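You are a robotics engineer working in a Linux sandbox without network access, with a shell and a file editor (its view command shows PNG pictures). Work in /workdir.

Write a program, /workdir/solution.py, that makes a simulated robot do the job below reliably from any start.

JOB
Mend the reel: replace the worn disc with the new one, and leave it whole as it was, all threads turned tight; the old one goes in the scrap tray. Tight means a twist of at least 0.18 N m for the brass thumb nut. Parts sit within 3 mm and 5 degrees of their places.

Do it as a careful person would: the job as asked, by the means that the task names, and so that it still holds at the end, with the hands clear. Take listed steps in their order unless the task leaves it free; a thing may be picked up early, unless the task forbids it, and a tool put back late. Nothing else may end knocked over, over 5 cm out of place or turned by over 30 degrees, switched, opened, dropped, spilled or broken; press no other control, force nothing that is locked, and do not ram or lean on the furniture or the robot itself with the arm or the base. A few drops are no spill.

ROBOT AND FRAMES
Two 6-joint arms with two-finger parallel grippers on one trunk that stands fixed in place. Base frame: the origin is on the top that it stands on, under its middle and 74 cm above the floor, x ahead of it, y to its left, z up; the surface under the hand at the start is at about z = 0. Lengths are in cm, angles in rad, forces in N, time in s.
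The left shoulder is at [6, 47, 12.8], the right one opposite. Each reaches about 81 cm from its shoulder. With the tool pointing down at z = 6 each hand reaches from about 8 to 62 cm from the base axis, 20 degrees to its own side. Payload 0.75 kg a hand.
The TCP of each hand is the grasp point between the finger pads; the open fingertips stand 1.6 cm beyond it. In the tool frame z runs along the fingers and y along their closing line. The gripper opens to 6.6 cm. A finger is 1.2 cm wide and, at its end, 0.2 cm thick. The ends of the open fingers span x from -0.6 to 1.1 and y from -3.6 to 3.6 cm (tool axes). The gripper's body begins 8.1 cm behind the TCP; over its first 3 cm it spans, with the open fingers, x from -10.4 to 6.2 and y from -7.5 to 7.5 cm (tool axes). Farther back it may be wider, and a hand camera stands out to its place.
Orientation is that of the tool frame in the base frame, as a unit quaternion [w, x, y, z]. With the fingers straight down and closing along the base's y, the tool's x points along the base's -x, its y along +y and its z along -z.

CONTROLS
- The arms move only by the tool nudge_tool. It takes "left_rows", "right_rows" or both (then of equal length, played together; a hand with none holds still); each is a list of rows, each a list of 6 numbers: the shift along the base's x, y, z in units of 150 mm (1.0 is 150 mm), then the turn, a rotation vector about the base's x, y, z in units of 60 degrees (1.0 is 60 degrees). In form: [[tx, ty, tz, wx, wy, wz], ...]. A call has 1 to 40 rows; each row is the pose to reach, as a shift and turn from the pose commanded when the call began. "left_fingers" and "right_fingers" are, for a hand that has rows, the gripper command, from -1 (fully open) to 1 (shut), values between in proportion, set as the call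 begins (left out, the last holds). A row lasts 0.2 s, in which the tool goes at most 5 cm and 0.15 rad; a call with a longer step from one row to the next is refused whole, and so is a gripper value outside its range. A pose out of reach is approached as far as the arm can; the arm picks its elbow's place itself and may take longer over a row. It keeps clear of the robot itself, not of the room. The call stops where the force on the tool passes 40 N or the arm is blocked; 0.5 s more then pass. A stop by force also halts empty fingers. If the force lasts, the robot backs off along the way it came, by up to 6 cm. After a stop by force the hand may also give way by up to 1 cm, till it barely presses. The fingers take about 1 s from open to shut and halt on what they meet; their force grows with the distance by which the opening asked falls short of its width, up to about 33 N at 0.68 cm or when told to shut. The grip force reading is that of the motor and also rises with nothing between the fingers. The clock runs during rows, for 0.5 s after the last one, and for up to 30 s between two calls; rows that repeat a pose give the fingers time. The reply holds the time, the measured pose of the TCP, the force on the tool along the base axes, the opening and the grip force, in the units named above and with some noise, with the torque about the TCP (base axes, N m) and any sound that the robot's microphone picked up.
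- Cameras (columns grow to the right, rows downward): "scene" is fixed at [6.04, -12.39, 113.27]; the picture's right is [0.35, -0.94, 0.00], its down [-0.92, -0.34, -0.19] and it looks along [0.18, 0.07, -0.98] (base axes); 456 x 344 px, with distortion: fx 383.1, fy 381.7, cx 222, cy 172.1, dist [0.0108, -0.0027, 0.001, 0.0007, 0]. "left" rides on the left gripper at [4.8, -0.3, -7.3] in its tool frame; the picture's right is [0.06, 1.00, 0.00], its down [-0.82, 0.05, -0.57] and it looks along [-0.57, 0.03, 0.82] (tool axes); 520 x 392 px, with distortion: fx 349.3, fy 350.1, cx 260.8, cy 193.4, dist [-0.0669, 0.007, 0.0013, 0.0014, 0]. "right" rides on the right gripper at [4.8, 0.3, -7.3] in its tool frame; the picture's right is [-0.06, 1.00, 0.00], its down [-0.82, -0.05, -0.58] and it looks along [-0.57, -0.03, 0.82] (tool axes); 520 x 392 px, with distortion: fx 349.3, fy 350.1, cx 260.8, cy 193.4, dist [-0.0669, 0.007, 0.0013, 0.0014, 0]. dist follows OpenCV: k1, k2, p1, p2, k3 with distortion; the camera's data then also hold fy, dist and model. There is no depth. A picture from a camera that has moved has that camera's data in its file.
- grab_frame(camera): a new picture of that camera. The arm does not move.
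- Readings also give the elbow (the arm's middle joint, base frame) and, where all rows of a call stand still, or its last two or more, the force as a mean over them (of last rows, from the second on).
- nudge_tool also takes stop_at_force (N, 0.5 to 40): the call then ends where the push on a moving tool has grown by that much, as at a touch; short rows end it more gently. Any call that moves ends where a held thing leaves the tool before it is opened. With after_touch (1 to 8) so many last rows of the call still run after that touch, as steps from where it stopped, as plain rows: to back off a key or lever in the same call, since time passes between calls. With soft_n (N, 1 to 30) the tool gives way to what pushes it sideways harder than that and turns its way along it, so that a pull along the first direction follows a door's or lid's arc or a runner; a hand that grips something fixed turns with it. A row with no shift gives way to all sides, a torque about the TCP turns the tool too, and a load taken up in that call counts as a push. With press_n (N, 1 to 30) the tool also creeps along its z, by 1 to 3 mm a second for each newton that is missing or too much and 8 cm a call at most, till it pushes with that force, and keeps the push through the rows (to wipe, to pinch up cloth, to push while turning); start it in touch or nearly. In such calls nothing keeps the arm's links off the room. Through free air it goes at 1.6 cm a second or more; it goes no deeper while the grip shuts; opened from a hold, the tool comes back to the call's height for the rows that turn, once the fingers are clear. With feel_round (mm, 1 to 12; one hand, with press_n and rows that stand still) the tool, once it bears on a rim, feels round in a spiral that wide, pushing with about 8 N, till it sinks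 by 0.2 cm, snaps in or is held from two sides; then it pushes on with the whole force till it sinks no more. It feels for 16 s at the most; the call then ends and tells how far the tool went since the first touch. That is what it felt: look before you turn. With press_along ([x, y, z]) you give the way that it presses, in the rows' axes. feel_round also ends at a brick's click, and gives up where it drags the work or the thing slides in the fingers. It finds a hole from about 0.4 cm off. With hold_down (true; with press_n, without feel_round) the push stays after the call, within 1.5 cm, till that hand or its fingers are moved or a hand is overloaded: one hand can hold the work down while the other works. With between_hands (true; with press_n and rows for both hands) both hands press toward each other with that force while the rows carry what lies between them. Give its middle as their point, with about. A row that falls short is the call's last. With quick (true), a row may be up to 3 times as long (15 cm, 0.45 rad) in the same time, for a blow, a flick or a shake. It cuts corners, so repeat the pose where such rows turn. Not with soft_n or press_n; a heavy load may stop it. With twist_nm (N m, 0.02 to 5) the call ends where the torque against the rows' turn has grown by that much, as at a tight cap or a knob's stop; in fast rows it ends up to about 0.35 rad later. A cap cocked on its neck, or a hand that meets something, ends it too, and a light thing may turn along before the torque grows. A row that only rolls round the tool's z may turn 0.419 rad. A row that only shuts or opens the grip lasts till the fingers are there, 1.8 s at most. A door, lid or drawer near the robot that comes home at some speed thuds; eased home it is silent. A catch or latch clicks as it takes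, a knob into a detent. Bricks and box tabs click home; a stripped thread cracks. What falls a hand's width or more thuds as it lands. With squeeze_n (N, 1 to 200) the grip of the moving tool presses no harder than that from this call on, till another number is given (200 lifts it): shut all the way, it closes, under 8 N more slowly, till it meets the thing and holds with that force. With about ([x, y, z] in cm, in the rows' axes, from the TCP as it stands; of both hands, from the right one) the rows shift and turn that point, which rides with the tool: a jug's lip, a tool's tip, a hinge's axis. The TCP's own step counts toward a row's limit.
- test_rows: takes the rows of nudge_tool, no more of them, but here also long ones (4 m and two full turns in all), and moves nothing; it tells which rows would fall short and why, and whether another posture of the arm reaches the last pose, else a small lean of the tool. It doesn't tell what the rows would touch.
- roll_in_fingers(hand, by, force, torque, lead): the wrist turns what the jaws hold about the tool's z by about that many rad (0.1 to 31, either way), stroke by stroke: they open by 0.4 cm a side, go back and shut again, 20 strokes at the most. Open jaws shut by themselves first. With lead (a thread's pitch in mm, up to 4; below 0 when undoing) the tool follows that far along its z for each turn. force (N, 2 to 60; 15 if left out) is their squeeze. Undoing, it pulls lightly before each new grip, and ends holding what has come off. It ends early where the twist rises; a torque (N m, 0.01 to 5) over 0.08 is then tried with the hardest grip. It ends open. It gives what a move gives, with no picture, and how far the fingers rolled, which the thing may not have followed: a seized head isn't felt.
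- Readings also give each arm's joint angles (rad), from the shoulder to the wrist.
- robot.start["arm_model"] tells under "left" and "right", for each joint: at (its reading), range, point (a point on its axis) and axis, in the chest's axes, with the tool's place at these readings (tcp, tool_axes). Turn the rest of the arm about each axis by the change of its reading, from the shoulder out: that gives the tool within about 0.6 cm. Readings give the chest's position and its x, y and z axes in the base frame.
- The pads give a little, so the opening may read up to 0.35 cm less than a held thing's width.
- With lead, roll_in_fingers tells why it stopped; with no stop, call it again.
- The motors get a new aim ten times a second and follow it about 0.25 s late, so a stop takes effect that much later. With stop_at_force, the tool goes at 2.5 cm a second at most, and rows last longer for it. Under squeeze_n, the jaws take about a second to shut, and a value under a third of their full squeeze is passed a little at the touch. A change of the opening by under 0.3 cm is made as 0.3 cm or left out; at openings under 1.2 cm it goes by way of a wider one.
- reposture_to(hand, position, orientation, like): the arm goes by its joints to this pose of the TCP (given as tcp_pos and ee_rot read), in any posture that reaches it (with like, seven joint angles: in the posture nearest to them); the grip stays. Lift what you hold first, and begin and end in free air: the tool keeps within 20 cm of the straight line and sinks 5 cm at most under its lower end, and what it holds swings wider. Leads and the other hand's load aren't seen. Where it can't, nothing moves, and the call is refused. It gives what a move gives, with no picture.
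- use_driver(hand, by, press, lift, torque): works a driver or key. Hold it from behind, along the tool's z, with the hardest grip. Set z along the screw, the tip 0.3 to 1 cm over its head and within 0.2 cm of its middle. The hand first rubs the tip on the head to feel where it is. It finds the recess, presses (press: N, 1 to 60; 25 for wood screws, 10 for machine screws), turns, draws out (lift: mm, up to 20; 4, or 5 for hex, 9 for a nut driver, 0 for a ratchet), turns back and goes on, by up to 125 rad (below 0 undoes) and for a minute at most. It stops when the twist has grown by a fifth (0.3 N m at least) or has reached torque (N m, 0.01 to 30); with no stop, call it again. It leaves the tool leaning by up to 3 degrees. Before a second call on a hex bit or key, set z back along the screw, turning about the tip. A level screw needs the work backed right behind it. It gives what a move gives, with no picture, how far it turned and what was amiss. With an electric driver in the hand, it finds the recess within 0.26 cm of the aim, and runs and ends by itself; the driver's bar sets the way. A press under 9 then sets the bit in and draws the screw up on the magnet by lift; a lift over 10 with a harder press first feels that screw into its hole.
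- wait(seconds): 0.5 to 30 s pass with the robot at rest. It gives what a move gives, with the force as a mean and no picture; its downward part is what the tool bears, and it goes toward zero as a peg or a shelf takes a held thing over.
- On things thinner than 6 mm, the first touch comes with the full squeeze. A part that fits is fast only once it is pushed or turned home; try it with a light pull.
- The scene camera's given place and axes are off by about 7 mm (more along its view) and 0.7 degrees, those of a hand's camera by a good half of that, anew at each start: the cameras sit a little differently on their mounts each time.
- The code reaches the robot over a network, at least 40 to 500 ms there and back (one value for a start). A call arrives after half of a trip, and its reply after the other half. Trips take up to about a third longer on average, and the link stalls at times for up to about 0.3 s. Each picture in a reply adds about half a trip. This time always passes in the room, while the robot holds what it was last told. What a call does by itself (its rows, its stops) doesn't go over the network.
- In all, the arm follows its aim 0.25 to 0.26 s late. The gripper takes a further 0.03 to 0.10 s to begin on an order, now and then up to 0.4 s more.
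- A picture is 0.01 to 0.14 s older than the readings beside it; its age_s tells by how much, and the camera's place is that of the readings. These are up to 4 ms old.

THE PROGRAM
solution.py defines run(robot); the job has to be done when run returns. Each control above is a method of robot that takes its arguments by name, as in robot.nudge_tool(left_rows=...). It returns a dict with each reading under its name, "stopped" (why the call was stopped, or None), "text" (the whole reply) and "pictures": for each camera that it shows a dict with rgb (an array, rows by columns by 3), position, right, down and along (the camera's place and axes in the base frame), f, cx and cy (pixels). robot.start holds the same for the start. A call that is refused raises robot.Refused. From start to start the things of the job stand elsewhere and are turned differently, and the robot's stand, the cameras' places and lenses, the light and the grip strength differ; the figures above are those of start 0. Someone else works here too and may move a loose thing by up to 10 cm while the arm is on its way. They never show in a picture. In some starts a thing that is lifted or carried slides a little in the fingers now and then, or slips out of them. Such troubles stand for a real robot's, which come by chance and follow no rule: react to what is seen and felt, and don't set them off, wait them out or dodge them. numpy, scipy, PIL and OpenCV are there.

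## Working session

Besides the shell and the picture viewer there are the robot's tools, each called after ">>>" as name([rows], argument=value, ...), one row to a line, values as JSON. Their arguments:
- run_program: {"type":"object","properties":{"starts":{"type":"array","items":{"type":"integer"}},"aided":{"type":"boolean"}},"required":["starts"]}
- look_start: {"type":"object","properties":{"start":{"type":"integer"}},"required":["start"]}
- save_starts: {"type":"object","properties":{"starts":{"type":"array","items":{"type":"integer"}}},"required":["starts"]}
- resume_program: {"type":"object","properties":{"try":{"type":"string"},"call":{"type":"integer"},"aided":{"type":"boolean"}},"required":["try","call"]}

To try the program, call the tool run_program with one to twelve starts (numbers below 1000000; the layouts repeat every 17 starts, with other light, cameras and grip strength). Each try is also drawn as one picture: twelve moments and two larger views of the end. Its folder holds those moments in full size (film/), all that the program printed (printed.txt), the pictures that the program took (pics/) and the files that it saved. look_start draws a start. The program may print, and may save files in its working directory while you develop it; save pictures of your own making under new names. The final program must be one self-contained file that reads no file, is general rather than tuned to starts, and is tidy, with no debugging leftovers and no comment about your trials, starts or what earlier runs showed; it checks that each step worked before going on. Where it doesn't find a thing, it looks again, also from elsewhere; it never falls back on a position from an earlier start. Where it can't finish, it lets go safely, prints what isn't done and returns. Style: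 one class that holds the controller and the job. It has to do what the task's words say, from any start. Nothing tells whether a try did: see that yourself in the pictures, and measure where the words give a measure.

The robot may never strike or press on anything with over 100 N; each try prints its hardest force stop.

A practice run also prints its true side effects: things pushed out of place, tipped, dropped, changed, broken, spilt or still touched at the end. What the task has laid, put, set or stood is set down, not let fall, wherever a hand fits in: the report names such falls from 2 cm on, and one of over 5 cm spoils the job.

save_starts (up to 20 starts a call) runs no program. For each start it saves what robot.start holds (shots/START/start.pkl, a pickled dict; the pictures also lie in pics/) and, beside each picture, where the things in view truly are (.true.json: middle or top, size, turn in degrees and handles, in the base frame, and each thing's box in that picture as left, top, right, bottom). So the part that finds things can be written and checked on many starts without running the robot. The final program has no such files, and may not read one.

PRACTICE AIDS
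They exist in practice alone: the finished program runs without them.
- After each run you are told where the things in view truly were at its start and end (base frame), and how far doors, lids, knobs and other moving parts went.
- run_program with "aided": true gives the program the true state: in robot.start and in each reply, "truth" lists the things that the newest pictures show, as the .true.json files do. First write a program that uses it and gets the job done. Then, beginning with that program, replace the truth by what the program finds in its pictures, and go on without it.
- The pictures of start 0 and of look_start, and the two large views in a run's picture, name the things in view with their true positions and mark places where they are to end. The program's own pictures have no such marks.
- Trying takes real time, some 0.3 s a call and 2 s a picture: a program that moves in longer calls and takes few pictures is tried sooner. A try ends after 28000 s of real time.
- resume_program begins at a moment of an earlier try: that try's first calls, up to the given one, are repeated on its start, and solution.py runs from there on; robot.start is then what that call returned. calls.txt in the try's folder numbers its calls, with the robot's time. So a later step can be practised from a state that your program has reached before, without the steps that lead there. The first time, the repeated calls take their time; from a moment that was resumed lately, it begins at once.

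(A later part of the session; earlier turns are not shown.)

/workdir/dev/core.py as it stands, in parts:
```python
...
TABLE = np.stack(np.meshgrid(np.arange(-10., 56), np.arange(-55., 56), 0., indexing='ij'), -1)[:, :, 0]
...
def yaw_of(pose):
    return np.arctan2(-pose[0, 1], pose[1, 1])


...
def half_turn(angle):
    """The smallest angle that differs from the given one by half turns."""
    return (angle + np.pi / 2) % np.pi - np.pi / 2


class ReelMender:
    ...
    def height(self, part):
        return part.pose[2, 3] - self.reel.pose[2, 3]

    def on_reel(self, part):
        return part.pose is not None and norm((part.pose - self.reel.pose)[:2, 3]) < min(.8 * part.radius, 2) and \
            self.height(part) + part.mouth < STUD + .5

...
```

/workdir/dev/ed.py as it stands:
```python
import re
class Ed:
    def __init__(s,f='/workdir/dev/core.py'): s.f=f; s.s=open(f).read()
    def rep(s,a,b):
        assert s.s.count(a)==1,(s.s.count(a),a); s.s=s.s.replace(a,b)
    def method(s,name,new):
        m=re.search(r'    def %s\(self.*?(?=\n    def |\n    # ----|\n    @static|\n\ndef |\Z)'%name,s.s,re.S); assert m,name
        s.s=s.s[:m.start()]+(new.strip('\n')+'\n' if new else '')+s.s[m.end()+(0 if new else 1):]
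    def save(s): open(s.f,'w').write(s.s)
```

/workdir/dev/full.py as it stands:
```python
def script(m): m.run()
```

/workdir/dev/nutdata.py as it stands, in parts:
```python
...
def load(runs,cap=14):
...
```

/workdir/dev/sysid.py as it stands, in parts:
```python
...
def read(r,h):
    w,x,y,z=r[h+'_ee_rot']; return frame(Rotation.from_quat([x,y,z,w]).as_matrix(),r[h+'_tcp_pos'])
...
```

>>> run_program(starts=[301,302,303,304,305,306,307,308,309,310,311,312])

```text
start 301: the program ran to its end; ended at 892 s after 569 calls; force stops 0; side effects: none; picture: runs/033_start301/film.png
truly, at the start (base frame, cm): new disc middle [28.9, 9.5, 2.7], turned -94.0 degrees; walnut spool middle [28.0, -27.0, 6.1], turned -90.0 degrees; brass thumb nut middle [28.0, -27.0, 8.9], turned -90.0 degrees; scrap top [32.0, 22.2, 0.4], turned -112.0 degrees; spares block middle [28.9, 9.5, 1.6], turned -94.0 degrees; scrap tray middle [32.0, 22.2, 1.4], turned -112.0 degrees; reel leaflet middle [63.4, -32.4, 13.3], turned -93.0 degrees
truly, at the end (base frame, cm): new disc middle [28.0, -27.1, 4.3], turned -95.0 degrees; walnut spool middle [27.9, -27.1, 6.1], turned -90.0 degrees; brass thumb nut middle [28.0, -27.0, 8.9], turned -67.0 degrees; worn disc middle [31.6, 21.6, 0.9], turned -114.0 degrees; scrap top [31.8, 21.6, 0.4], turned -112.0 degrees; scrap tray middle [31.8, 21.6, 1.4], turned -112.0 degrees; spares block middle [28.9, 9.5, 1.6], turned -94.0 degrees
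The reel is mended.

start 302: the program ran to its end; ended at 738 s after 458 calls; force stops 0; side effects: none; picture: runs/033_start302/film.png
truly, at the start (base frame, cm): new disc middle [15.3, -5.2, 2.7], turned -125.0 degrees; walnut spool middle [28.0, -27.0, 6.1], turned -90.0 degrees; brass thumb nut middle [28.0, -27.0, 8.9], turned -90.0 degrees; scrap top [30.3, -8.6, 0.4], turned -48.0 degrees; reel leaflet middle [62.0, -37.1, 13.3], turned -110.0 degrees; scrap tray middle [30.3, -8.6, 1.4], turned -48.0 degrees
truly, at the end (base frame, cm): walnut spool middle [28.0, -27.0, 6.1], turned -91.0 degrees; brass thumb nut middle [28.0, -27.0, 8.9], turned -61.0 degrees; worn disc middle [29.8, -8.4, 0.9], turned -56.0 degrees; scrap top [30.1, -8.3, 0.4], turned -48.0 degrees; scrap tray middle [30.1, -8.3, 1.4], turned -48.0 degrees; spares block middle [15.3, -5.2, 1.6], turned -125.0 degrees
The reel is mended.

start 303: the program ran to its end; ended at 1468 s after 837 calls; force stops 0; side effects: none; picture: runs/033_start303/film.png
truly, at the start (base frame, cm): new disc middle [23.5, -14.4, 2.7], turned -96.0 degrees; walnut spool middle [28.0, -37.0, 6.1], turned -90.0 degrees; brass thumb nut middle [28.0, -37.0, 8.9], turned -90.0 degrees; scrap top [22.1, 11.6, 0.4], turned -74.0 degrees; reel leaflet middle [52.7, -41.0, 13.3], turned -103.0 degrees; spares block middle [23.5, -14.4, 1.6], turned -96.0 degrees
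truly, at the end (base frame, cm): walnut spool middle [27.9, -37.0, 6.1], turned -91.0 degrees; brass thumb nut middle [28.0, -37.0, 8.9], turned -3.0 degrees; worn disc middle [22.1, 11.4, 0.9], turned -79.0 degrees; scrap top [22.1, 11.8, 0.4], turned -74.0 degrees; spares block middle [23.4, -14.6, 1.6], turned -96.0 degrees; scrap tray middle [22.1, 11.8, 1.4], turned -74.0 degrees; reel leaflet middle [52.7, -41.0, 13.3], turned -103.0 degrees
The reel is mended.

start 304: the program ran to its end; ended at 1007 s after 171 calls; force stops 0; side effects: tr nut on the floor; picture: runs/033_start304/film.png
truly, at the start (base frame, cm): new disc middle [28.2, -0.8, 2.7], turned -94.0 degrees; walnut spool middle [23.0, -32.0, 6.1], turned -90.0 degrees; brass thumb nut middle [23.0, -32.0, 8.9], turned -90.0 degrees; scrap top [21.5, -12.8, 0.4], turned 161.0 degrees; reel leaflet middle [55.0, -34.9, 13.3], turned -70.0 degrees; reel grease can middle [68.5, 45.0, 2.5], turned -14.0 degrees; spool of line middle [66.5, 35.0, 3.0], turned 0.0 degrees; scrap tray middle [21.5, -12.8, 1.4], turned 161.0 degrees
truly, at the end (base frame, cm): new disc middle [28.2, -0.8, 2.7], turned -94.0 degrees; walnut spool middle [23.0, -32.0, 6.1], turned -90.0 degrees; scrap top [21.5, -12.8, 0.4], turned 161.0 degrees; scrap tray middle [21.5, -12.8, 1.4], turned 161.0 degrees
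Setback: the nut slipped out of the fingers
Setback: the nut slipped out of the fingers
Setback: the nut was not where it had been
Giving up: the nut is nowhere to be seen
Not done: the worn disc is not in the scrap tray; the nut is not tight; the new disc is not in its place; the nut is not in its place

start 305: the program ran to its end; ended at 846 s after 516 calls; force stops 0; side effects: none; picture: runs/033_start305/film.png
truly, at the start (base frame, cm): new disc middle [15.7, 0.5, 2.7], turned -55.0 degrees; walnut spool middle [13.0, -22.0, 6.1], turned -90.0 degrees; brass thumb nut middle [13.0, -22.0, 8.9], turned -90.0 degrees; scrap top [-0.2, 23.0, 0.4], turned -111.0 degrees; reel leaflet middle [33.5, -36.9, 13.3], turned -98.0 degrees; spool of line middle [56.5, 45.0, 3.0], turned 0.0 degrees; reel grease can middle [58.5, 55.0, 2.5], turned -14.0 degrees; spool of line middle [58.5, -67.0, 3.0], turned 14.0 degrees
truly, at the end (base frame, cm): new disc middle [12.9, -22.1, 4.3], turned -56.0 degrees; walnut spool middle [13.0, -22.1, 6.1], turned -91.0 degrees; brass thumb nut middle [13.0, -22.0, 8.9], turned -93.0 degrees; worn disc middle [0.0, 22.6, 0.9], turned -112.0 degrees; scrap top [-0.3, 22.6, 0.4], turned -111.0 degrees; reel leaflet middle [33.5, -36.9, 13.3], turned -98.0 degrees; scrap tray middle [-0.3, 22.6, 1.4], turned -111.0 degrees
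The reel is mended.

start 306: the program ran to its end; ended at 911 s after 521 calls; force stops 0; side effects: none; picture: runs/033_start306/film.png
truly, at the start (base frame, cm): new disc middle [19.9, 4.8, 2.7], turned -99.0 degrees; walnut spool middle [28.0, -17.0, 6.1], turned -90.0 degrees; brass thumb nut middle [28.0, -17.0, 8.9], turned -90.0 degrees; scrap top [19.7, 27.4, 0.4], turned -63.0 degrees; spares block middle [19.9, 4.8, 1.6], turned -99.0 degrees; scrap tray middle [19.7, 27.4, 1.4], turned -63.0 degrees; reel leaflet middle [63.9, -28.1, 13.3], turned -88.0 degrees
truly, at the end (base frame, cm): walnut spool middle [27.9, -17.0, 6.1], turned -88.0 degrees; brass thumb nut middle [28.0, -17.0, 8.9], turned -69.0 degrees; worn disc middle [20.0, 27.7, 0.9], turned -62.0 degrees; scrap top [19.4, 27.9, 0.4], turned -63.0 degrees; scrap tray middle [19.4, 27.9, 1.4], turned -63.0 degrees; spares block middle [19.9, 4.6, 1.6], turned -99.0 degrees
The reel is mended.

start 307: the program ran to its end; ended at 896 s after 551 calls; force stops 0; side effects: none; picture: runs/033_start307/film.png
truly, at the start (base frame, cm): new disc middle [10.8, 6.0, 2.7], turned -91.0 degrees; walnut spool middle [8.0, -22.0, 6.1], turned -90.0 degrees; brass thumb nut middle [8.0, -22.0, 8.9], turned -90.0 degrees; scrap top [3.6, 24.2, 0.4], turned -121.0 degrees; reel leaflet middle [41.8, -36.3, 13.3], turned -74.0 degrees; spool of line middle [51.5, 45.0, 3.0], turned 0.0 degrees; reel grease can middle [53.5, 55.0, 2.5], turned -14.0 degrees
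truly, at the end (base frame, cm): new disc middle [8.0, -22.1, 4.3], turned -84.0 degrees; walnut spool middle [8.0, -22.1, 6.1], turned -92.0 degrees; brass thumb nut middle [8.0, -22.0, 8.9], turned -106.0 degrees; worn disc middle [3.8, 23.9, 0.9], turned -121.0 degrees; scrap top [3.3, 23.8, 0.4], turned -121.0 degrees; reel leaflet middle [41.8, -36.3, 13.3], turned -74.0 degrees; scrap tray middle [3.3, 23.8, 1.4], turned -121.0 degrees; spares block middle [10.8, 6.0, 1.6], turned -91.0 degrees; spool of line middle [51.5, 45.0, 3.0], turned 0.0 degrees
Setback: the spool slipped out of the fingers
The reel is mended.

start 308: the program ran to its end; ended at 785 s after 496 calls; force stops 0; side effects: none; picture: runs/033_start308/film.png
truly, at the start (base frame, cm): new disc middle [26.7, -1.9, 2.7], turned -108.0 degrees; walnut spool middle [23.0, -32.0, 6.1], turned -90.0 degrees; brass thumb nut middle [23.0, -32.0, 8.9], turned -90.0 degrees; scrap top [17.7, 14.1, 0.4], turned -113.0 degrees; reel leaflet middle [57.4, -36.4, 13.3], turned -71.0 degrees
truly, at the end (base frame, cm): new disc middle [22.9, -32.0, 4.3], turned -100.0 degrees; walnut spool middle [23.0, -32.0, 6.1], turned -91.0 degrees; brass thumb nut middle [23.0, -32.0, 8.9], turned -66.0 degrees; worn disc middle [17.4, 13.9, 0.9], turned -119.0 degrees; scrap top [17.5, 13.7, 0.4], turned -112.0 degrees; scrap tray middle [17.5, 13.7, 1.4], turned -112.0 degrees; reel leaflet middle [57.4, -36.4, 13.3], turned -71.0 degrees; spares block middle [26.7, -1.9, 1.6], turned -108.0 degrees
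Setback: the nut slipped out of the fingers
The reel is mended.

start 309: the program ran to its end; ended at 1033 s after 532 calls; force stops 0; side effects: none; picture: runs/033_start309/film.png
truly, at the start (base frame, cm): new disc middle [19.2, 4.4, 2.7], turned -98.0 degrees; walnut spool middle [13.0, -22.0, 6.1], turned -90.0 degrees; brass thumb nut middle [13.0, -22.0, 8.9], turned -90.0 degrees; scrap top [2.7, 24.8, 0.4], turned -93.0 degrees; reel leaflet middle [36.6, -34.7, 13.3], turned -100.0 degrees; spool of line middle [56.5, 45.0, 3.0], turned 0.0 degrees; reel grease can middle [58.5, 55.0, 2.5], turned -14.0 degrees
truly, at the end (base frame, cm): walnut spool middle [12.9, -22.1, 6.1], turned -89.0 degrees; brass thumb nut middle [13.0, -22.0, 8.9], turned -118.0 degrees; worn disc middle [3.0, 24.4, 0.9], turned -93.0 degrees; scrap top [2.7, 24.2, 0.4], turned -93.0 degrees; reel leaflet middle [36.6, -34.7, 13.3], turned -100.0 degrees; scrap tray middle [2.7, 24.2, 1.4], turned -93.0 degrees; spares block middle [19.2, 4.2, 1.6], turned -98.0 degrees
Setback: the spool was not where it had been
The reel is mended.

start 310: the program ran to its end; ended at 1186 s after 615 calls; force stops 0; side effects: none; picture: runs/033_start310/film.png
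truly, at the start (base frame, cm): new disc middle [12.8, -1.2, 2.7], turned -60.0 degrees; walnut spool middle [13.0, -27.0, 6.1], turned -90.0 degrees; brass thumb nut middle [13.0, -27.0, 8.9], turned -90.0 degrees; scrap top [1.5, 18.1, 0.4], turned -116.0 degrees; reel leaflet middle [34.5, -49.0, 13.3], turned -89.0 degrees; spool of line middle [56.5, 40.0, 3.0], turned 0.0 degrees; reel grease can middle [58.5, 50.0, 2.5], turned -14.0 degrees
truly, at the end (base frame, cm): new disc middle [12.9, -27.0, 4.3], turned -57.0 degrees; walnut spool middle [13.0, -27.1, 6.1], turned -90.0 degrees; brass thumb nut middle [13.0, -27.0, 8.9], turned -95.0 degrees; worn disc middle [1.6, 18.1, 0.9], turned -121.0 degrees; scrap top [1.3, 17.7, 0.4], turned -116.0 degrees; reel leaflet middle [34.5, -49.0, 13.3], turned -89.0 degrees; scrap tray middle [1.3, 17.7, 1.4], turned -116.0 degrees; spares block middle [12.8, -1.3, 1.6], turned -60.0 degrees
Setback: the scrap tray was not where it had been
Setback: the spool slipped out of the fingers
Setback: the spool was not where it had been
Setback: the nut slipped out of the fingers
The reel is mended.

start 311: the program ran to its end; ended at 1090 s after 651 calls; force stops 0; side effects: none; picture: runs/033_start311/film.png
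truly, at the start (base frame, cm): new disc middle [36.0, -5.0, 2.7], turned -76.0 degrees; walnut spool middle [28.0, -37.0, 6.1], turned -90.0 degrees; brass thumb nut middle [28.0, -37.0, 8.9], turned -90.0 degrees; scrap top [32.9, -17.6, 0.4], turned 18.0 degrees; scrap tray middle [32.9, -17.6, 1.4], turned 18.0 degrees
truly, at the end (base frame, cm): walnut spool middle [27.9, -37.1, 6.1], turned -90.0 degrees; brass thumb nut middle [28.0, -37.0, 8.9], turned -53.0 degrees; worn disc middle [32.9, -17.5, 0.9], turned -125.0 degrees; scrap top [32.9, -17.6, 0.4], turned 18.0 degrees; scrap tray middle [32.9, -17.6, 1.4], turned 18.0 degrees; spares block middle [35.9, -5.2, 1.6], turned -76.0 degrees
Setback: the spool slipped out of the fingers
The reel is mended.

start 312: the program ran to its end; ended at 805 s after 509 calls; force stops 0; side effects: none; picture: runs/033_start312/film.png
truly, at the start (base frame, cm): new disc middle [36.2, -4.8, 2.7], turned -91.0 degrees; walnut spool middle [28.0, -27.0, 6.1], turned -90.0 degrees; brass thumb nut middle [28.0, -27.0, 8.9], turned -90.0 degrees; scrap top [21.7, 21.6, 0.4], turned -117.0 degrees; reel leaflet middle [51.6, -40.6, 13.3], turned -87.0 degrees; spares block middle [36.2, -4.8, 1.6], turned -91.0 degrees; spool of line middle [71.5, 40.0, 3.0], turned 0.0 degrees; scrap tray middle [21.7, 21.6, 1.4], turned -117.0 degrees; reel grease can middle [73.5, 50.0, 2.5], turned -14.0 degrees
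truly, at the end (base frame, cm): new disc middle [27.9, -27.0, 4.3], turned -90.0 degrees; walnut spool middle [27.9, -27.0, 6.1], turned -90.0 degrees; brass thumb nut middle [28.0, -27.0, 8.9], turned -50.0 degrees; worn disc middle [22.2, 22.5, 0.9], turned -119.0 degrees; scrap top [21.8, 21.8, 0.4], turned -117.0 degrees; scrap tray middle [21.8, 21.8, 1.4], turned -117.0 degrees; reel leaflet middle [51.6, -40.6, 13.3], turned -87.0 degrees; spares block middle [36.2, -4.7, 1.6], turned -91.0 degrees
The reel is mended.
```

View /workdir/runs/033_start304/film.png

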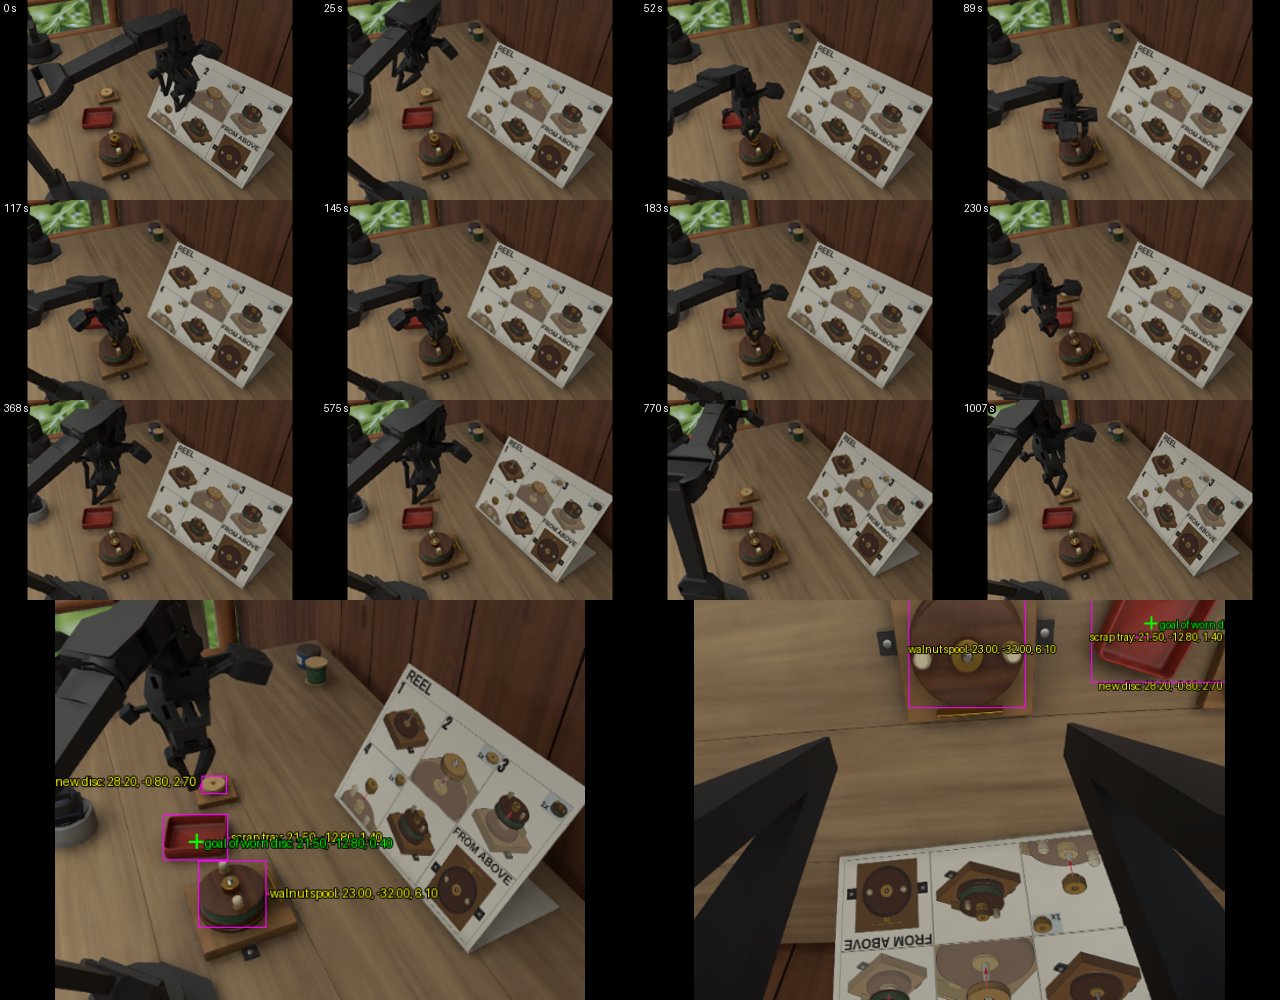

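```bash
cd /workdir && cat dev/calls.py; sed -n '70,135p' runs/033_start304/calls.txt | cut -c1-170; ls runs/033_start304/pics | grep png | tr '\n' ' '
```

```text
import pickle,numpy as np,sys
sys.path.insert(0,'/workdir/dev')
from core import *
np.set_printoptions(precision=2,suppress=True,linewidth=200)
st,calls,*_=pickle.load(open(sys.argv[1]+'/rec.pkl','rb'))
h=sys.argv[4] if len(sys.argv)>4 else 'right'
for n in range(int(sys.argv[2]),min(len(calls),int(sys.argv[3]))+1):
    name,kw,r=calls[n-1]
    a={k.replace(h+'_',''):(str(np.array(v[-1])*([15]*3+[60]*3)),len(v)) if k.endswith('rows') else v for k,v in kw.items()}
    if isinstance(r,str): print(n,name,a,r); continue
    ex=[l for l in r['text'].split('\n') if not l.startswith(('t:','left','right','truth','chest','taken'))]
    if h+'_tcp_pos' not in r: print(n,name); continue
    print(n,name[:5],' '.join(f'{k}={v}' for k,v in a.items()),'|',r['t'],r[h+'_tcp_pos'],'F',r[h+'_wrist_force'],'Tz',r[h+'_wrist_torque'][2],'w',r[h+'_width'],'gf',r[h+'_gripper_force'],'q6',r[h+'_joint angles'][6],*ex)
70 159.8 s nudge_tool
71 164.1 s nudge_tool
72 166.0 s nudge_tool
73 170.2 s nudge_tool
74 171.5 s nudge_tool
75 172.8 s nudge_tool
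76 174.0 s nudge_tool
77 175.9 s nudge_tool
78 177.7 s nudge_tool
79 180.0 s nudge_tool
80 183.1 s nudge_tool
81 185.9 s nudge_tool
82 186.1 s grab_frame
83 188.7 s nudge_tool
84 191.1 s nudge_tool
85 191.3 s grab_frame
86 194.3 s nudge_tool
87 194.5 s grab_frame
88 196.7 s nudge_tool
89 198.7 s nudge_tool
90 198.9 s grab_frame
91 201.3 s nudge_tool
92 201.5 s grab_frame
93 203.4 s nudge_tool
94 205.4 s nudge_tool
95 207.5 s nudge_tool
96 209.2 s nudge_tool
97 211.1 s nudge_tool
98 215.5 s nudge_tool
99 216.8 s nudge_tool
100 218.1 s nudge_tool
101 219.3 s nudge_tool
102 221.0 s nudge_tool
103 224.1 s nudge_tool
104 226.1 s nudge_tool
105 228.0 s nudge_tool
106 230.4 s nudge_tool
107 233.3 s nudge_tool
108 233.5 s grab_frame
109 266.4 s nudge_tool
110 266.6 s grab_frame
111 299.9 s nudge_tool
112 302.6 s nudge_tool
113 302.8 s grab_frame
114 335.8 s nudge_tool
115 335.9 s grab_frame
116 368.1 s nudge_tool
117 368.3 s grab_frame
118 396.3 s nudge_tool
119 400.4 s nudge_tool
120 402.1 s nudge_tool
121 402.2 s grab_frame
122 410.8 s nudge_tool
123 411.0 s grab_frame
124 443.9 s nudge_tool
125 444.1 s grab_frame
126 477.2 s nudge_tool
127 480.1 s nudge_tool
128 480.3 s grab_frame
129 513.3 s nudge_tool
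130 513.5 s grab_frame
131 545.6 s nudge_tool
132 545.8 s grab_frame
133 574.8 s nudge_tool
134 578.9 s nudge_tool
135 580.6 s nudge_tool
000_left.png 000_right.png 000_scene.png 006_right.png 008_right.png 009_right.png 014_left.png 016_left.png 017_left.png 020_left.png 022_right.png 027_right.png 030_right.png 034_right.png 036_right.png 108_right.png 111_right.png 114_right.png 117_right.png 119_right.png 138_right.png 141_right.png 145_left.png 148_left.png 151_right.png 156_right.png 158_right.png 161_right.png 165_left.png 168_left.png 171_right.png 177_right.png 181_right.png 185_right.png 188_right.png 192_left.png 195_left.png 197_right.png 200_right.png 203_left.png 206_left.png 208_right.png 211_right.png 214_left.png 217_left.png 
```

```bash
cd /workdir && python - <<'E'
from PIL import Image
import json
d='runs/033_start304/pics/'
ns=['108','111','114','119','138','141']
im=Image.new('RGB',(520*3,392*2))
for i,n in enumerate(ns):
    im.paste(Image.open(d+n+'_right.png'),(520*(i%3),392*(i//3)))
    j=json.load(open(d+n+'_right.json')); print(n,j.get('position'))
im.save('/tmp/m.png')
E
```

```text
108 [17.39, -29.81, 40.97]
111 [15.22, -31.6, 27.99]
114 [18.05, -32.17, 21.81]
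119 [16.69, -32.03, 21.39]
138 [17.21, -29.85, 40.86]
141 [16.97, -8.64, 40.2]
```

View /tmp/m.png

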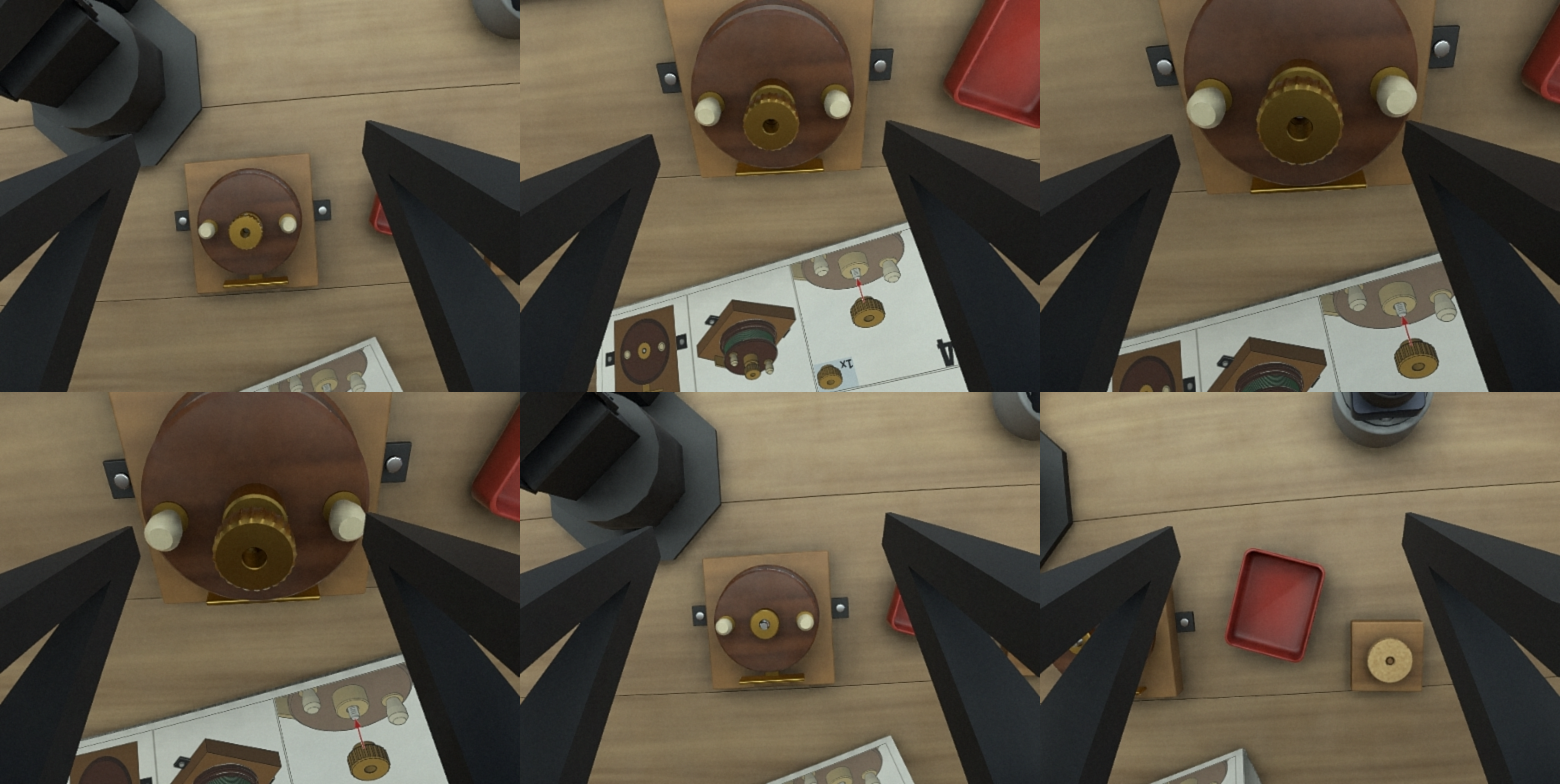

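```bash
cd /workdir && cat > dev/t2.py <<'E'
import pickle,glob,numpy as np
np.set_printoptions(precision=0,suppress=True)
for d in sorted(glob.glob('runs/0[123]*_*')):
    try: st,calls,*_=pickle.load(open(d+'/rec.pkl','rb'))
    except Exception as e: continue
    prev=st
    for n,(name,kw,r) in enumerate(calls):
        if not isinstance(r,dict) or 'right_tcp_pos' not in r: continue
        if name=='nudge_tool' and 'left the tool' in (r['stopped'] or ''):
            h='right' if 'right_rows' in kw else 'left'
            w=prev[h+'_width']; part='nut' if 2.78<w<3.1 else 'disc' if w>4 else 'spool'
            mv=np.array(kw[h+'_rows'][-1][:3])*15; p=np.array(r[h+'_tcp_pos'])
            fin=None
            for c in calls[n+1:n+25]:
                if c[0]=='grab_frame':
                    ts=[t for t in c[2].get('truth',[]) if t['name'].endswith(part)]
                    if ts:
                        t=min(ts,key=lambda t:np.linalg.norm(np.array(t['centre'])[:2]-p[:2])); fin=t; break
            print(d[5:],n,part,'at',p,'move',mv,'->',fin and (np.array(fin['centre'])-p*[1,1,0],fin['tilt']))
        if name=='nudge_tool': prev=r
E
python dev/t2.py | sort -k3,3 -s | cut -c1-130
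```

```text
026_start3 234 disc at [ 2. 24.  6.] move [-0. -0. -7.] -> (array([0., 1., 1.]), 0)
013_start0 389 nut at [ 33. -34.  13.] move [0. 0. 9.] -> (array([-0., -1.,  1.]), 0)
015_start3 96 nut at [ 13. -22.  13.] move [ 0. -0.  1.] -> None
023_start26 154 nut at [ 26. -10.  12.] move [-0.  0. 10.] -> None
024_start26 116 nut at [ 26. -14.  13.] move [-2. 28. -0.] -> (array([-0., -5.,  1.]), 0)
026_start4 77 nut at [ 13. -27.  13.] move [0. 0. 1.] -> (array([ 0.,  0., 10.]), 0)
026_start4 108 nut at [ 10. -28.  11.] move [0. 0. 0.] -> (array([ 3.,  1., 10.]), 0)
026_start5 75 nut at [ 22. -30.  14.] move [-13.  13.  -0.] -> (array([ 3., -3.,  8.]), 0)
026_start5 144 nut at [ 15. -24.  13.] move [-10.   9.  -0.] -> None
027_start0 125 nut at [ 28. -16.  11.] move [-0. -0.  0.] -> (array([-17.,  -5.,   1.]), 0)
027_start5 79 nut at [ 23. -32.  14.] move [-13.  13.  -0.] -> (array([ 3., -3.,  8.]), 0)
028_start10 79 nut at [ 31. -37.   8.] move [ 0. -0. -5.] -> (array([-5., -0.,  1.]), 180)
028_start14 78 nut at [ 14. -26.   8.] move [-0.  0. -5.] -> (array([-0.,  1.,  1.]), 50)
028_start15 357 nut at [  7. -23.  13.] move [0. 0. 9.] -> (array([-4., 17.,  1.]), 0)
030_start15 80 nut at [  7. -23.   8.] move [-0.  0. -5.] -> None
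031_start15 165 nut at [ 16. -21.  13.] move [23. -6.  0.] -> (array([1., 4., 1.]), 180)
032_start15 75 nut at [ 11. -26.  13.] move [-16.   9.  -0.] -> (array([ 3., -2.,  1.]), 0)
032_start5 157 nut at [  3. -10.   7.] move [ 1. -2.  5.] -> (array([4., 2., 1.]), 180)
032_start7 154 nut at [15. -8. 13.] move [20. 14.  0.] -> (array([3., 5., 1.]), 180)
014_start3 321 spool at [24. -9. 17.] move [0. 0. 9.] -> (array([-0.,  0.,  2.]), 0)
014_start5 118 spool at [ 16. -13.  11.] move [-0.  0. -5.] -> (array([-2., -0.,  2.]), 0)
027_start0 170 spool at [ 29. -22.  17.] move [  4. -20.  -0.] -> (array([ 9., -7.,  2.]), 157)
028_start10 338 spool at [ 29. -40.   7.] move [-0. -0. -4.] -> (array([-0., -1.,  2.]), 0)
028_start14 416 spool at [ 11. -26.  16.] move [0. 0. 9.] -> (array([-1.,  0.,  2.]), 0)
028_start16 392 spool at [37. -1. 15.] move [0. 0. 9.] -> (array([-1., -1.,  2.]), 0)
028_start26 129 spool at [ 23. -10.   7.] move [-0. -0. -4.] -> (array([-0.,  0.,  2.]), 0)
```

```bash
cd /workdir/dev && cat > t.py <<'E'
from ed import Ed
e=Ed()
e.rep('''        """A place on the bare table, within reach of the hands and near the reel, with room for part and hand."""
''','''        """A place on the bare table with room for part and hand: in reach, near the reel and away from the table's edge."""
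''')
e.rep("""        score[room < part.radius] = -np.inf
""","""        score -= .15 * np.maximum(25 - TABLE[..., 0], 0) * (part is self.nut)
        score[room < part.radius] = -np.inf
""")
e.save()
E
python t.py; cd ..; sed -n 1,40p dev/offp.py; cat dev/core.py dev/hooks.py dev/full.py > solution.py
```

```text
import json,sys,glob,pickle
sys.path.insert(0,'/workdir/dev')
from off import *
class OffP(Off):
    """offline from saved pictures alone"""
    def __init__(s):
        st=pickle.load(open('/workdir/runs/018_start11/rec.pkl','rb'))[0]
        ReelMender.__init__(s,Data(start=st,Refused=Exception))
        s.nom={h:s.view_of(st['pictures'][h],h).mount for h in OTHER}
    def load(s,f,width=6.6):
        j=json.load(open(f[:-4]+'.json')); h='right' if 'right' in f.split('/')[-1] else 'left'
        j['rgb']=cv2.imread(f)[:,:,::-1]
        cam=frame(Rotation.from_matrix(np.array([j[k] for k in ('right','down','along')]).T).as_matrix(),j['position'])
        T=cam@inv(s.nom[h]); x,y,z,w=Rotation.from_matrix(T[:3,:3]).as_quat()
        s.now.update({h+'_tcp_pos':T[:3,3],h+'_ee_rot':[w,x,y,z],h+'_width':width})
        return s.view_of(j,h)
```

>>> run_program(starts=[303,304,310], aided=true)

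```text
start 303: the program ran to its end; ended at 882 s after 509 calls; force stops 0; side effects: none; picture: runs/034_start303/film.png
truly, at the start (base frame, cm): new disc middle [23.5, -14.4, 2.7], turned -96.0 degrees; walnut spool middle [28.0, -37.0, 6.1], turned -90.0 degrees; brass thumb nut middle [28.0, -37.0, 8.9], turned -90.0 degrees; scrap top [22.1, 11.6, 0.4], turned -74.0 degrees; reel leaflet middle [52.7, -41.0, 13.3], turned -103.0 degrees; spares block middle [23.5, -14.4, 1.6], turned -96.0 degrees
truly, at the end (base frame, cm): walnut spool middle [27.9, -37.0, 6.1], turned -92.0 degrees; brass thumb nut middle [28.0, -37.0, 8.9], turned -40.0 degrees; worn disc middle [22.4, 11.0, 0.9], turned -70.0 degrees; scrap top [22.1, 11.4, 0.4], turned -74.0 degrees; spares block middle [23.5, -14.5, 1.6], turned -96.0 degrees; scrap tray middle [22.1, 11.4, 1.4], turned -74.0 degrees; reel leaflet middle [52.7, -41.0, 13.3], turned -103.0 degrees
Setback: the spool slipped out of the fingers
Setback: the spool was not where it had been
The reel is mended.

start 304: the program ran to its end; ended at 765 s after 454 calls; force stops 0; side effects: none; picture: runs/034_start304/film.png
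truly, at the start (base frame, cm): new disc middle [28.2, -0.8, 2.7], turned -94.0 degrees; walnut spool middle [23.0, -32.0, 6.1], turned -90.0 degrees; brass thumb nut middle [23.0, -32.0, 8.9], turned -90.0 degrees; scrap top [21.5, -12.8, 0.4], turned 161.0 degrees; reel leaflet middle [55.0, -34.9, 13.3], turned -70.0 degrees; reel grease can middle [68.5, 45.0, 2.5], turned -14.0 degrees; spool of line middle [66.5, 35.0, 3.0], turned 0.0 degrees; scrap tray middle [21.5, -12.8, 1.4], turned 161.0 degrees
truly, at the end (base frame, cm): walnut spool middle [23.0, -32.1, 6.1], turned -91.0 degrees; brass thumb nut middle [23.0, -32.0, 8.9], turned -48.0 degrees; worn disc middle [21.3, -12.6, 0.9], turned -55.0 degrees; scrap top [21.2, -12.5, 0.4], turned 161.0 degrees; scrap tray middle [21.2, -12.5, 1.4], turned 161.0 degrees; reel leaflet middle [55.0, -34.9, 13.3], turned -70.0 degrees
The reel is mended.

start 310: the program ran to its end; ended at 1023 s after 524 calls; force stops 0; side effects: none; picture: runs/034_start310/film.png
truly, at the start (base frame, cm): new disc middle [12.8, -1.2, 2.7], turned -60.0 degrees; walnut spool middle [13.0, -27.0, 6.1], turned -90.0 degrees; brass thumb nut middle [13.0, -27.0, 8.9], turned -90.0 degrees; scrap top [1.5, 18.1, 0.4], turned -116.0 degrees; reel leaflet middle [34.5, -49.0, 13.3], turned -89.0 degrees; spool of line middle [56.5, 40.0, 3.0], turned 0.0 degrees; reel grease can middle [58.5, 50.0, 2.5], turned -14.0 degrees
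truly, at the end (base frame, cm): new disc middle [12.9, -27.1, 4.3], turned -57.0 degrees; walnut spool middle [13.0, -27.1, 6.1], turned -89.0 degrees; brass thumb nut middle [13.0, -27.0, 8.9], turned -99.0 degrees; worn disc middle [1.5, 17.8, 0.9], turned -114.0 degrees; scrap top [1.3, 17.6, 0.4], turned -116.0 degrees; reel leaflet middle [34.5, -49.0, 13.3], turned -89.0 degrees; scrap tray middle [1.3, 17.6, 1.4], turned -116.0 degrees
The reel is mended.
```

View /workdir/runs/033_start303/film.png

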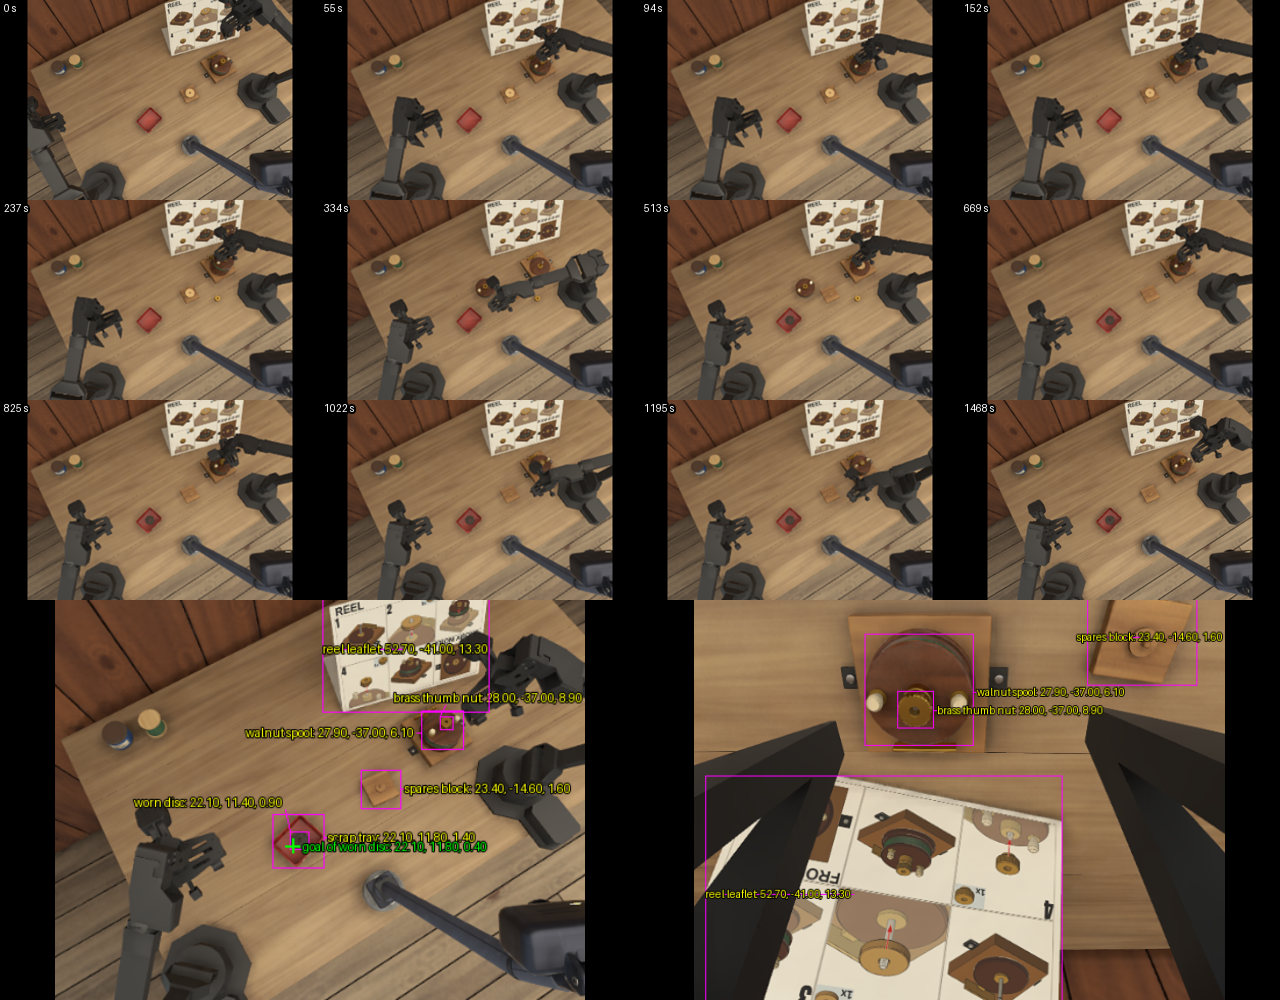

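```bash
cd /workdir && python - <<'E'
from PIL import Image, ImageDraw
import glob,json
fs=sorted(glob.glob('runs/033_start303/pics/*_right.png'),key=lambda f:int(f.split('/')[-1].split('_')[0]))[-30:]
im=Image.new('RGB',(260*6,196*5))
for i,f in enumerate(fs):
    t=Image.open(f).resize((260,196)); ImageDraw.Draw(t).text((3,3),f.split('/')[-1][:4],fill=(255,255,0)); im.paste(t,(260*(i%6),196*(i//6)))
im.save('/tmp/m.png')
E
```

```text
(no output)
```

View /tmp/m.png

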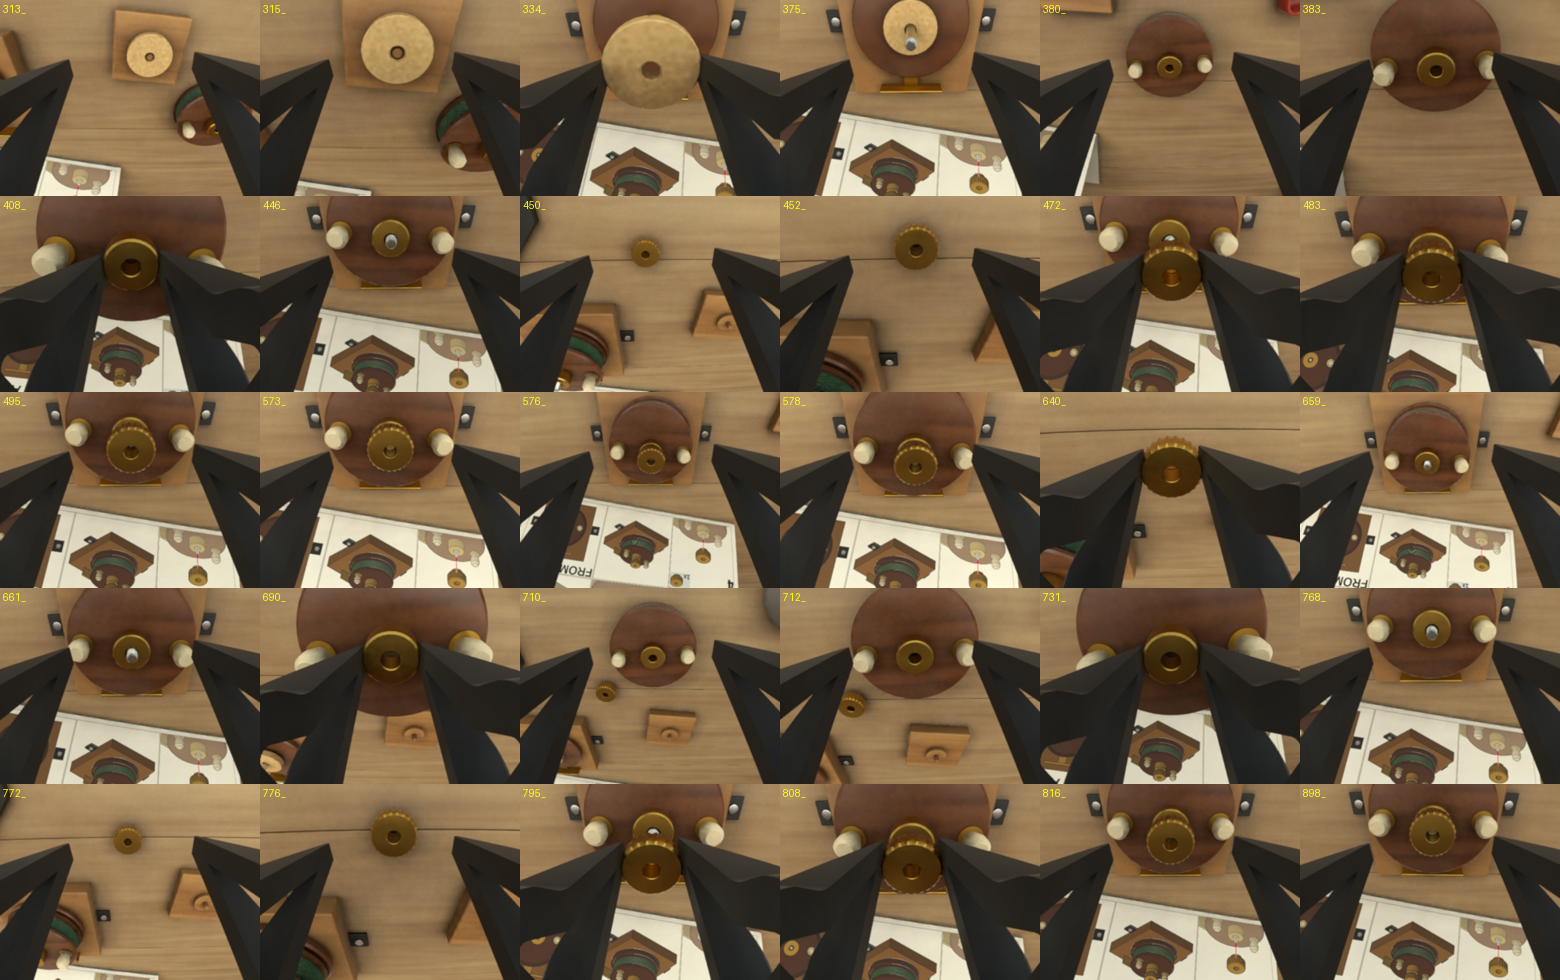

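```bash
cd /workdir/dev && cat > t.py <<'E'
from ed import Ed
e=Ed()
e.method('seated','''
    def seated(self, part):
        """Tells whether a part on the spindle sits as it did; the spool is left room to turn a little under the nut."""
        if part is self.spool:
            turned = half_turn(yaw_of(part.pose) - yaw_of(self.reel.pose) - self.spool_yaw)
            if abs(turned) > (.073 if self.on_reel(self.nut) else .052):
                return False
        off = abs(self.height(part) - part.seat)
        return (not self.tight or off < .55) if part is self.nut else off < .4
''')
e.rep("""        disc = dict(falls=(.3, .6, .85, 1.1, 1.3, 1.55), waist=.45, width=4.8, gape=6.6, squeeze=20, grip=(.3, 0, 1.8), seat=3.8, mouth=0)
""","""        disc = dict(falls=(.3, .6, .85, 1.1, 1.3, 1.55),
                    waist=.45, width=4.8, gape=6.6, squeeze=20, grip=(.3, 0, 1.8), seat=3.8, mouth=0)
""")
e.save()
E
python t.py; cd ..; cp dev/core.py dev/core_v7.py; cp dev/core.py solution.py; python -c "import ast;ast.parse(open('solution.py').read())"
```

```text
(no output)
```

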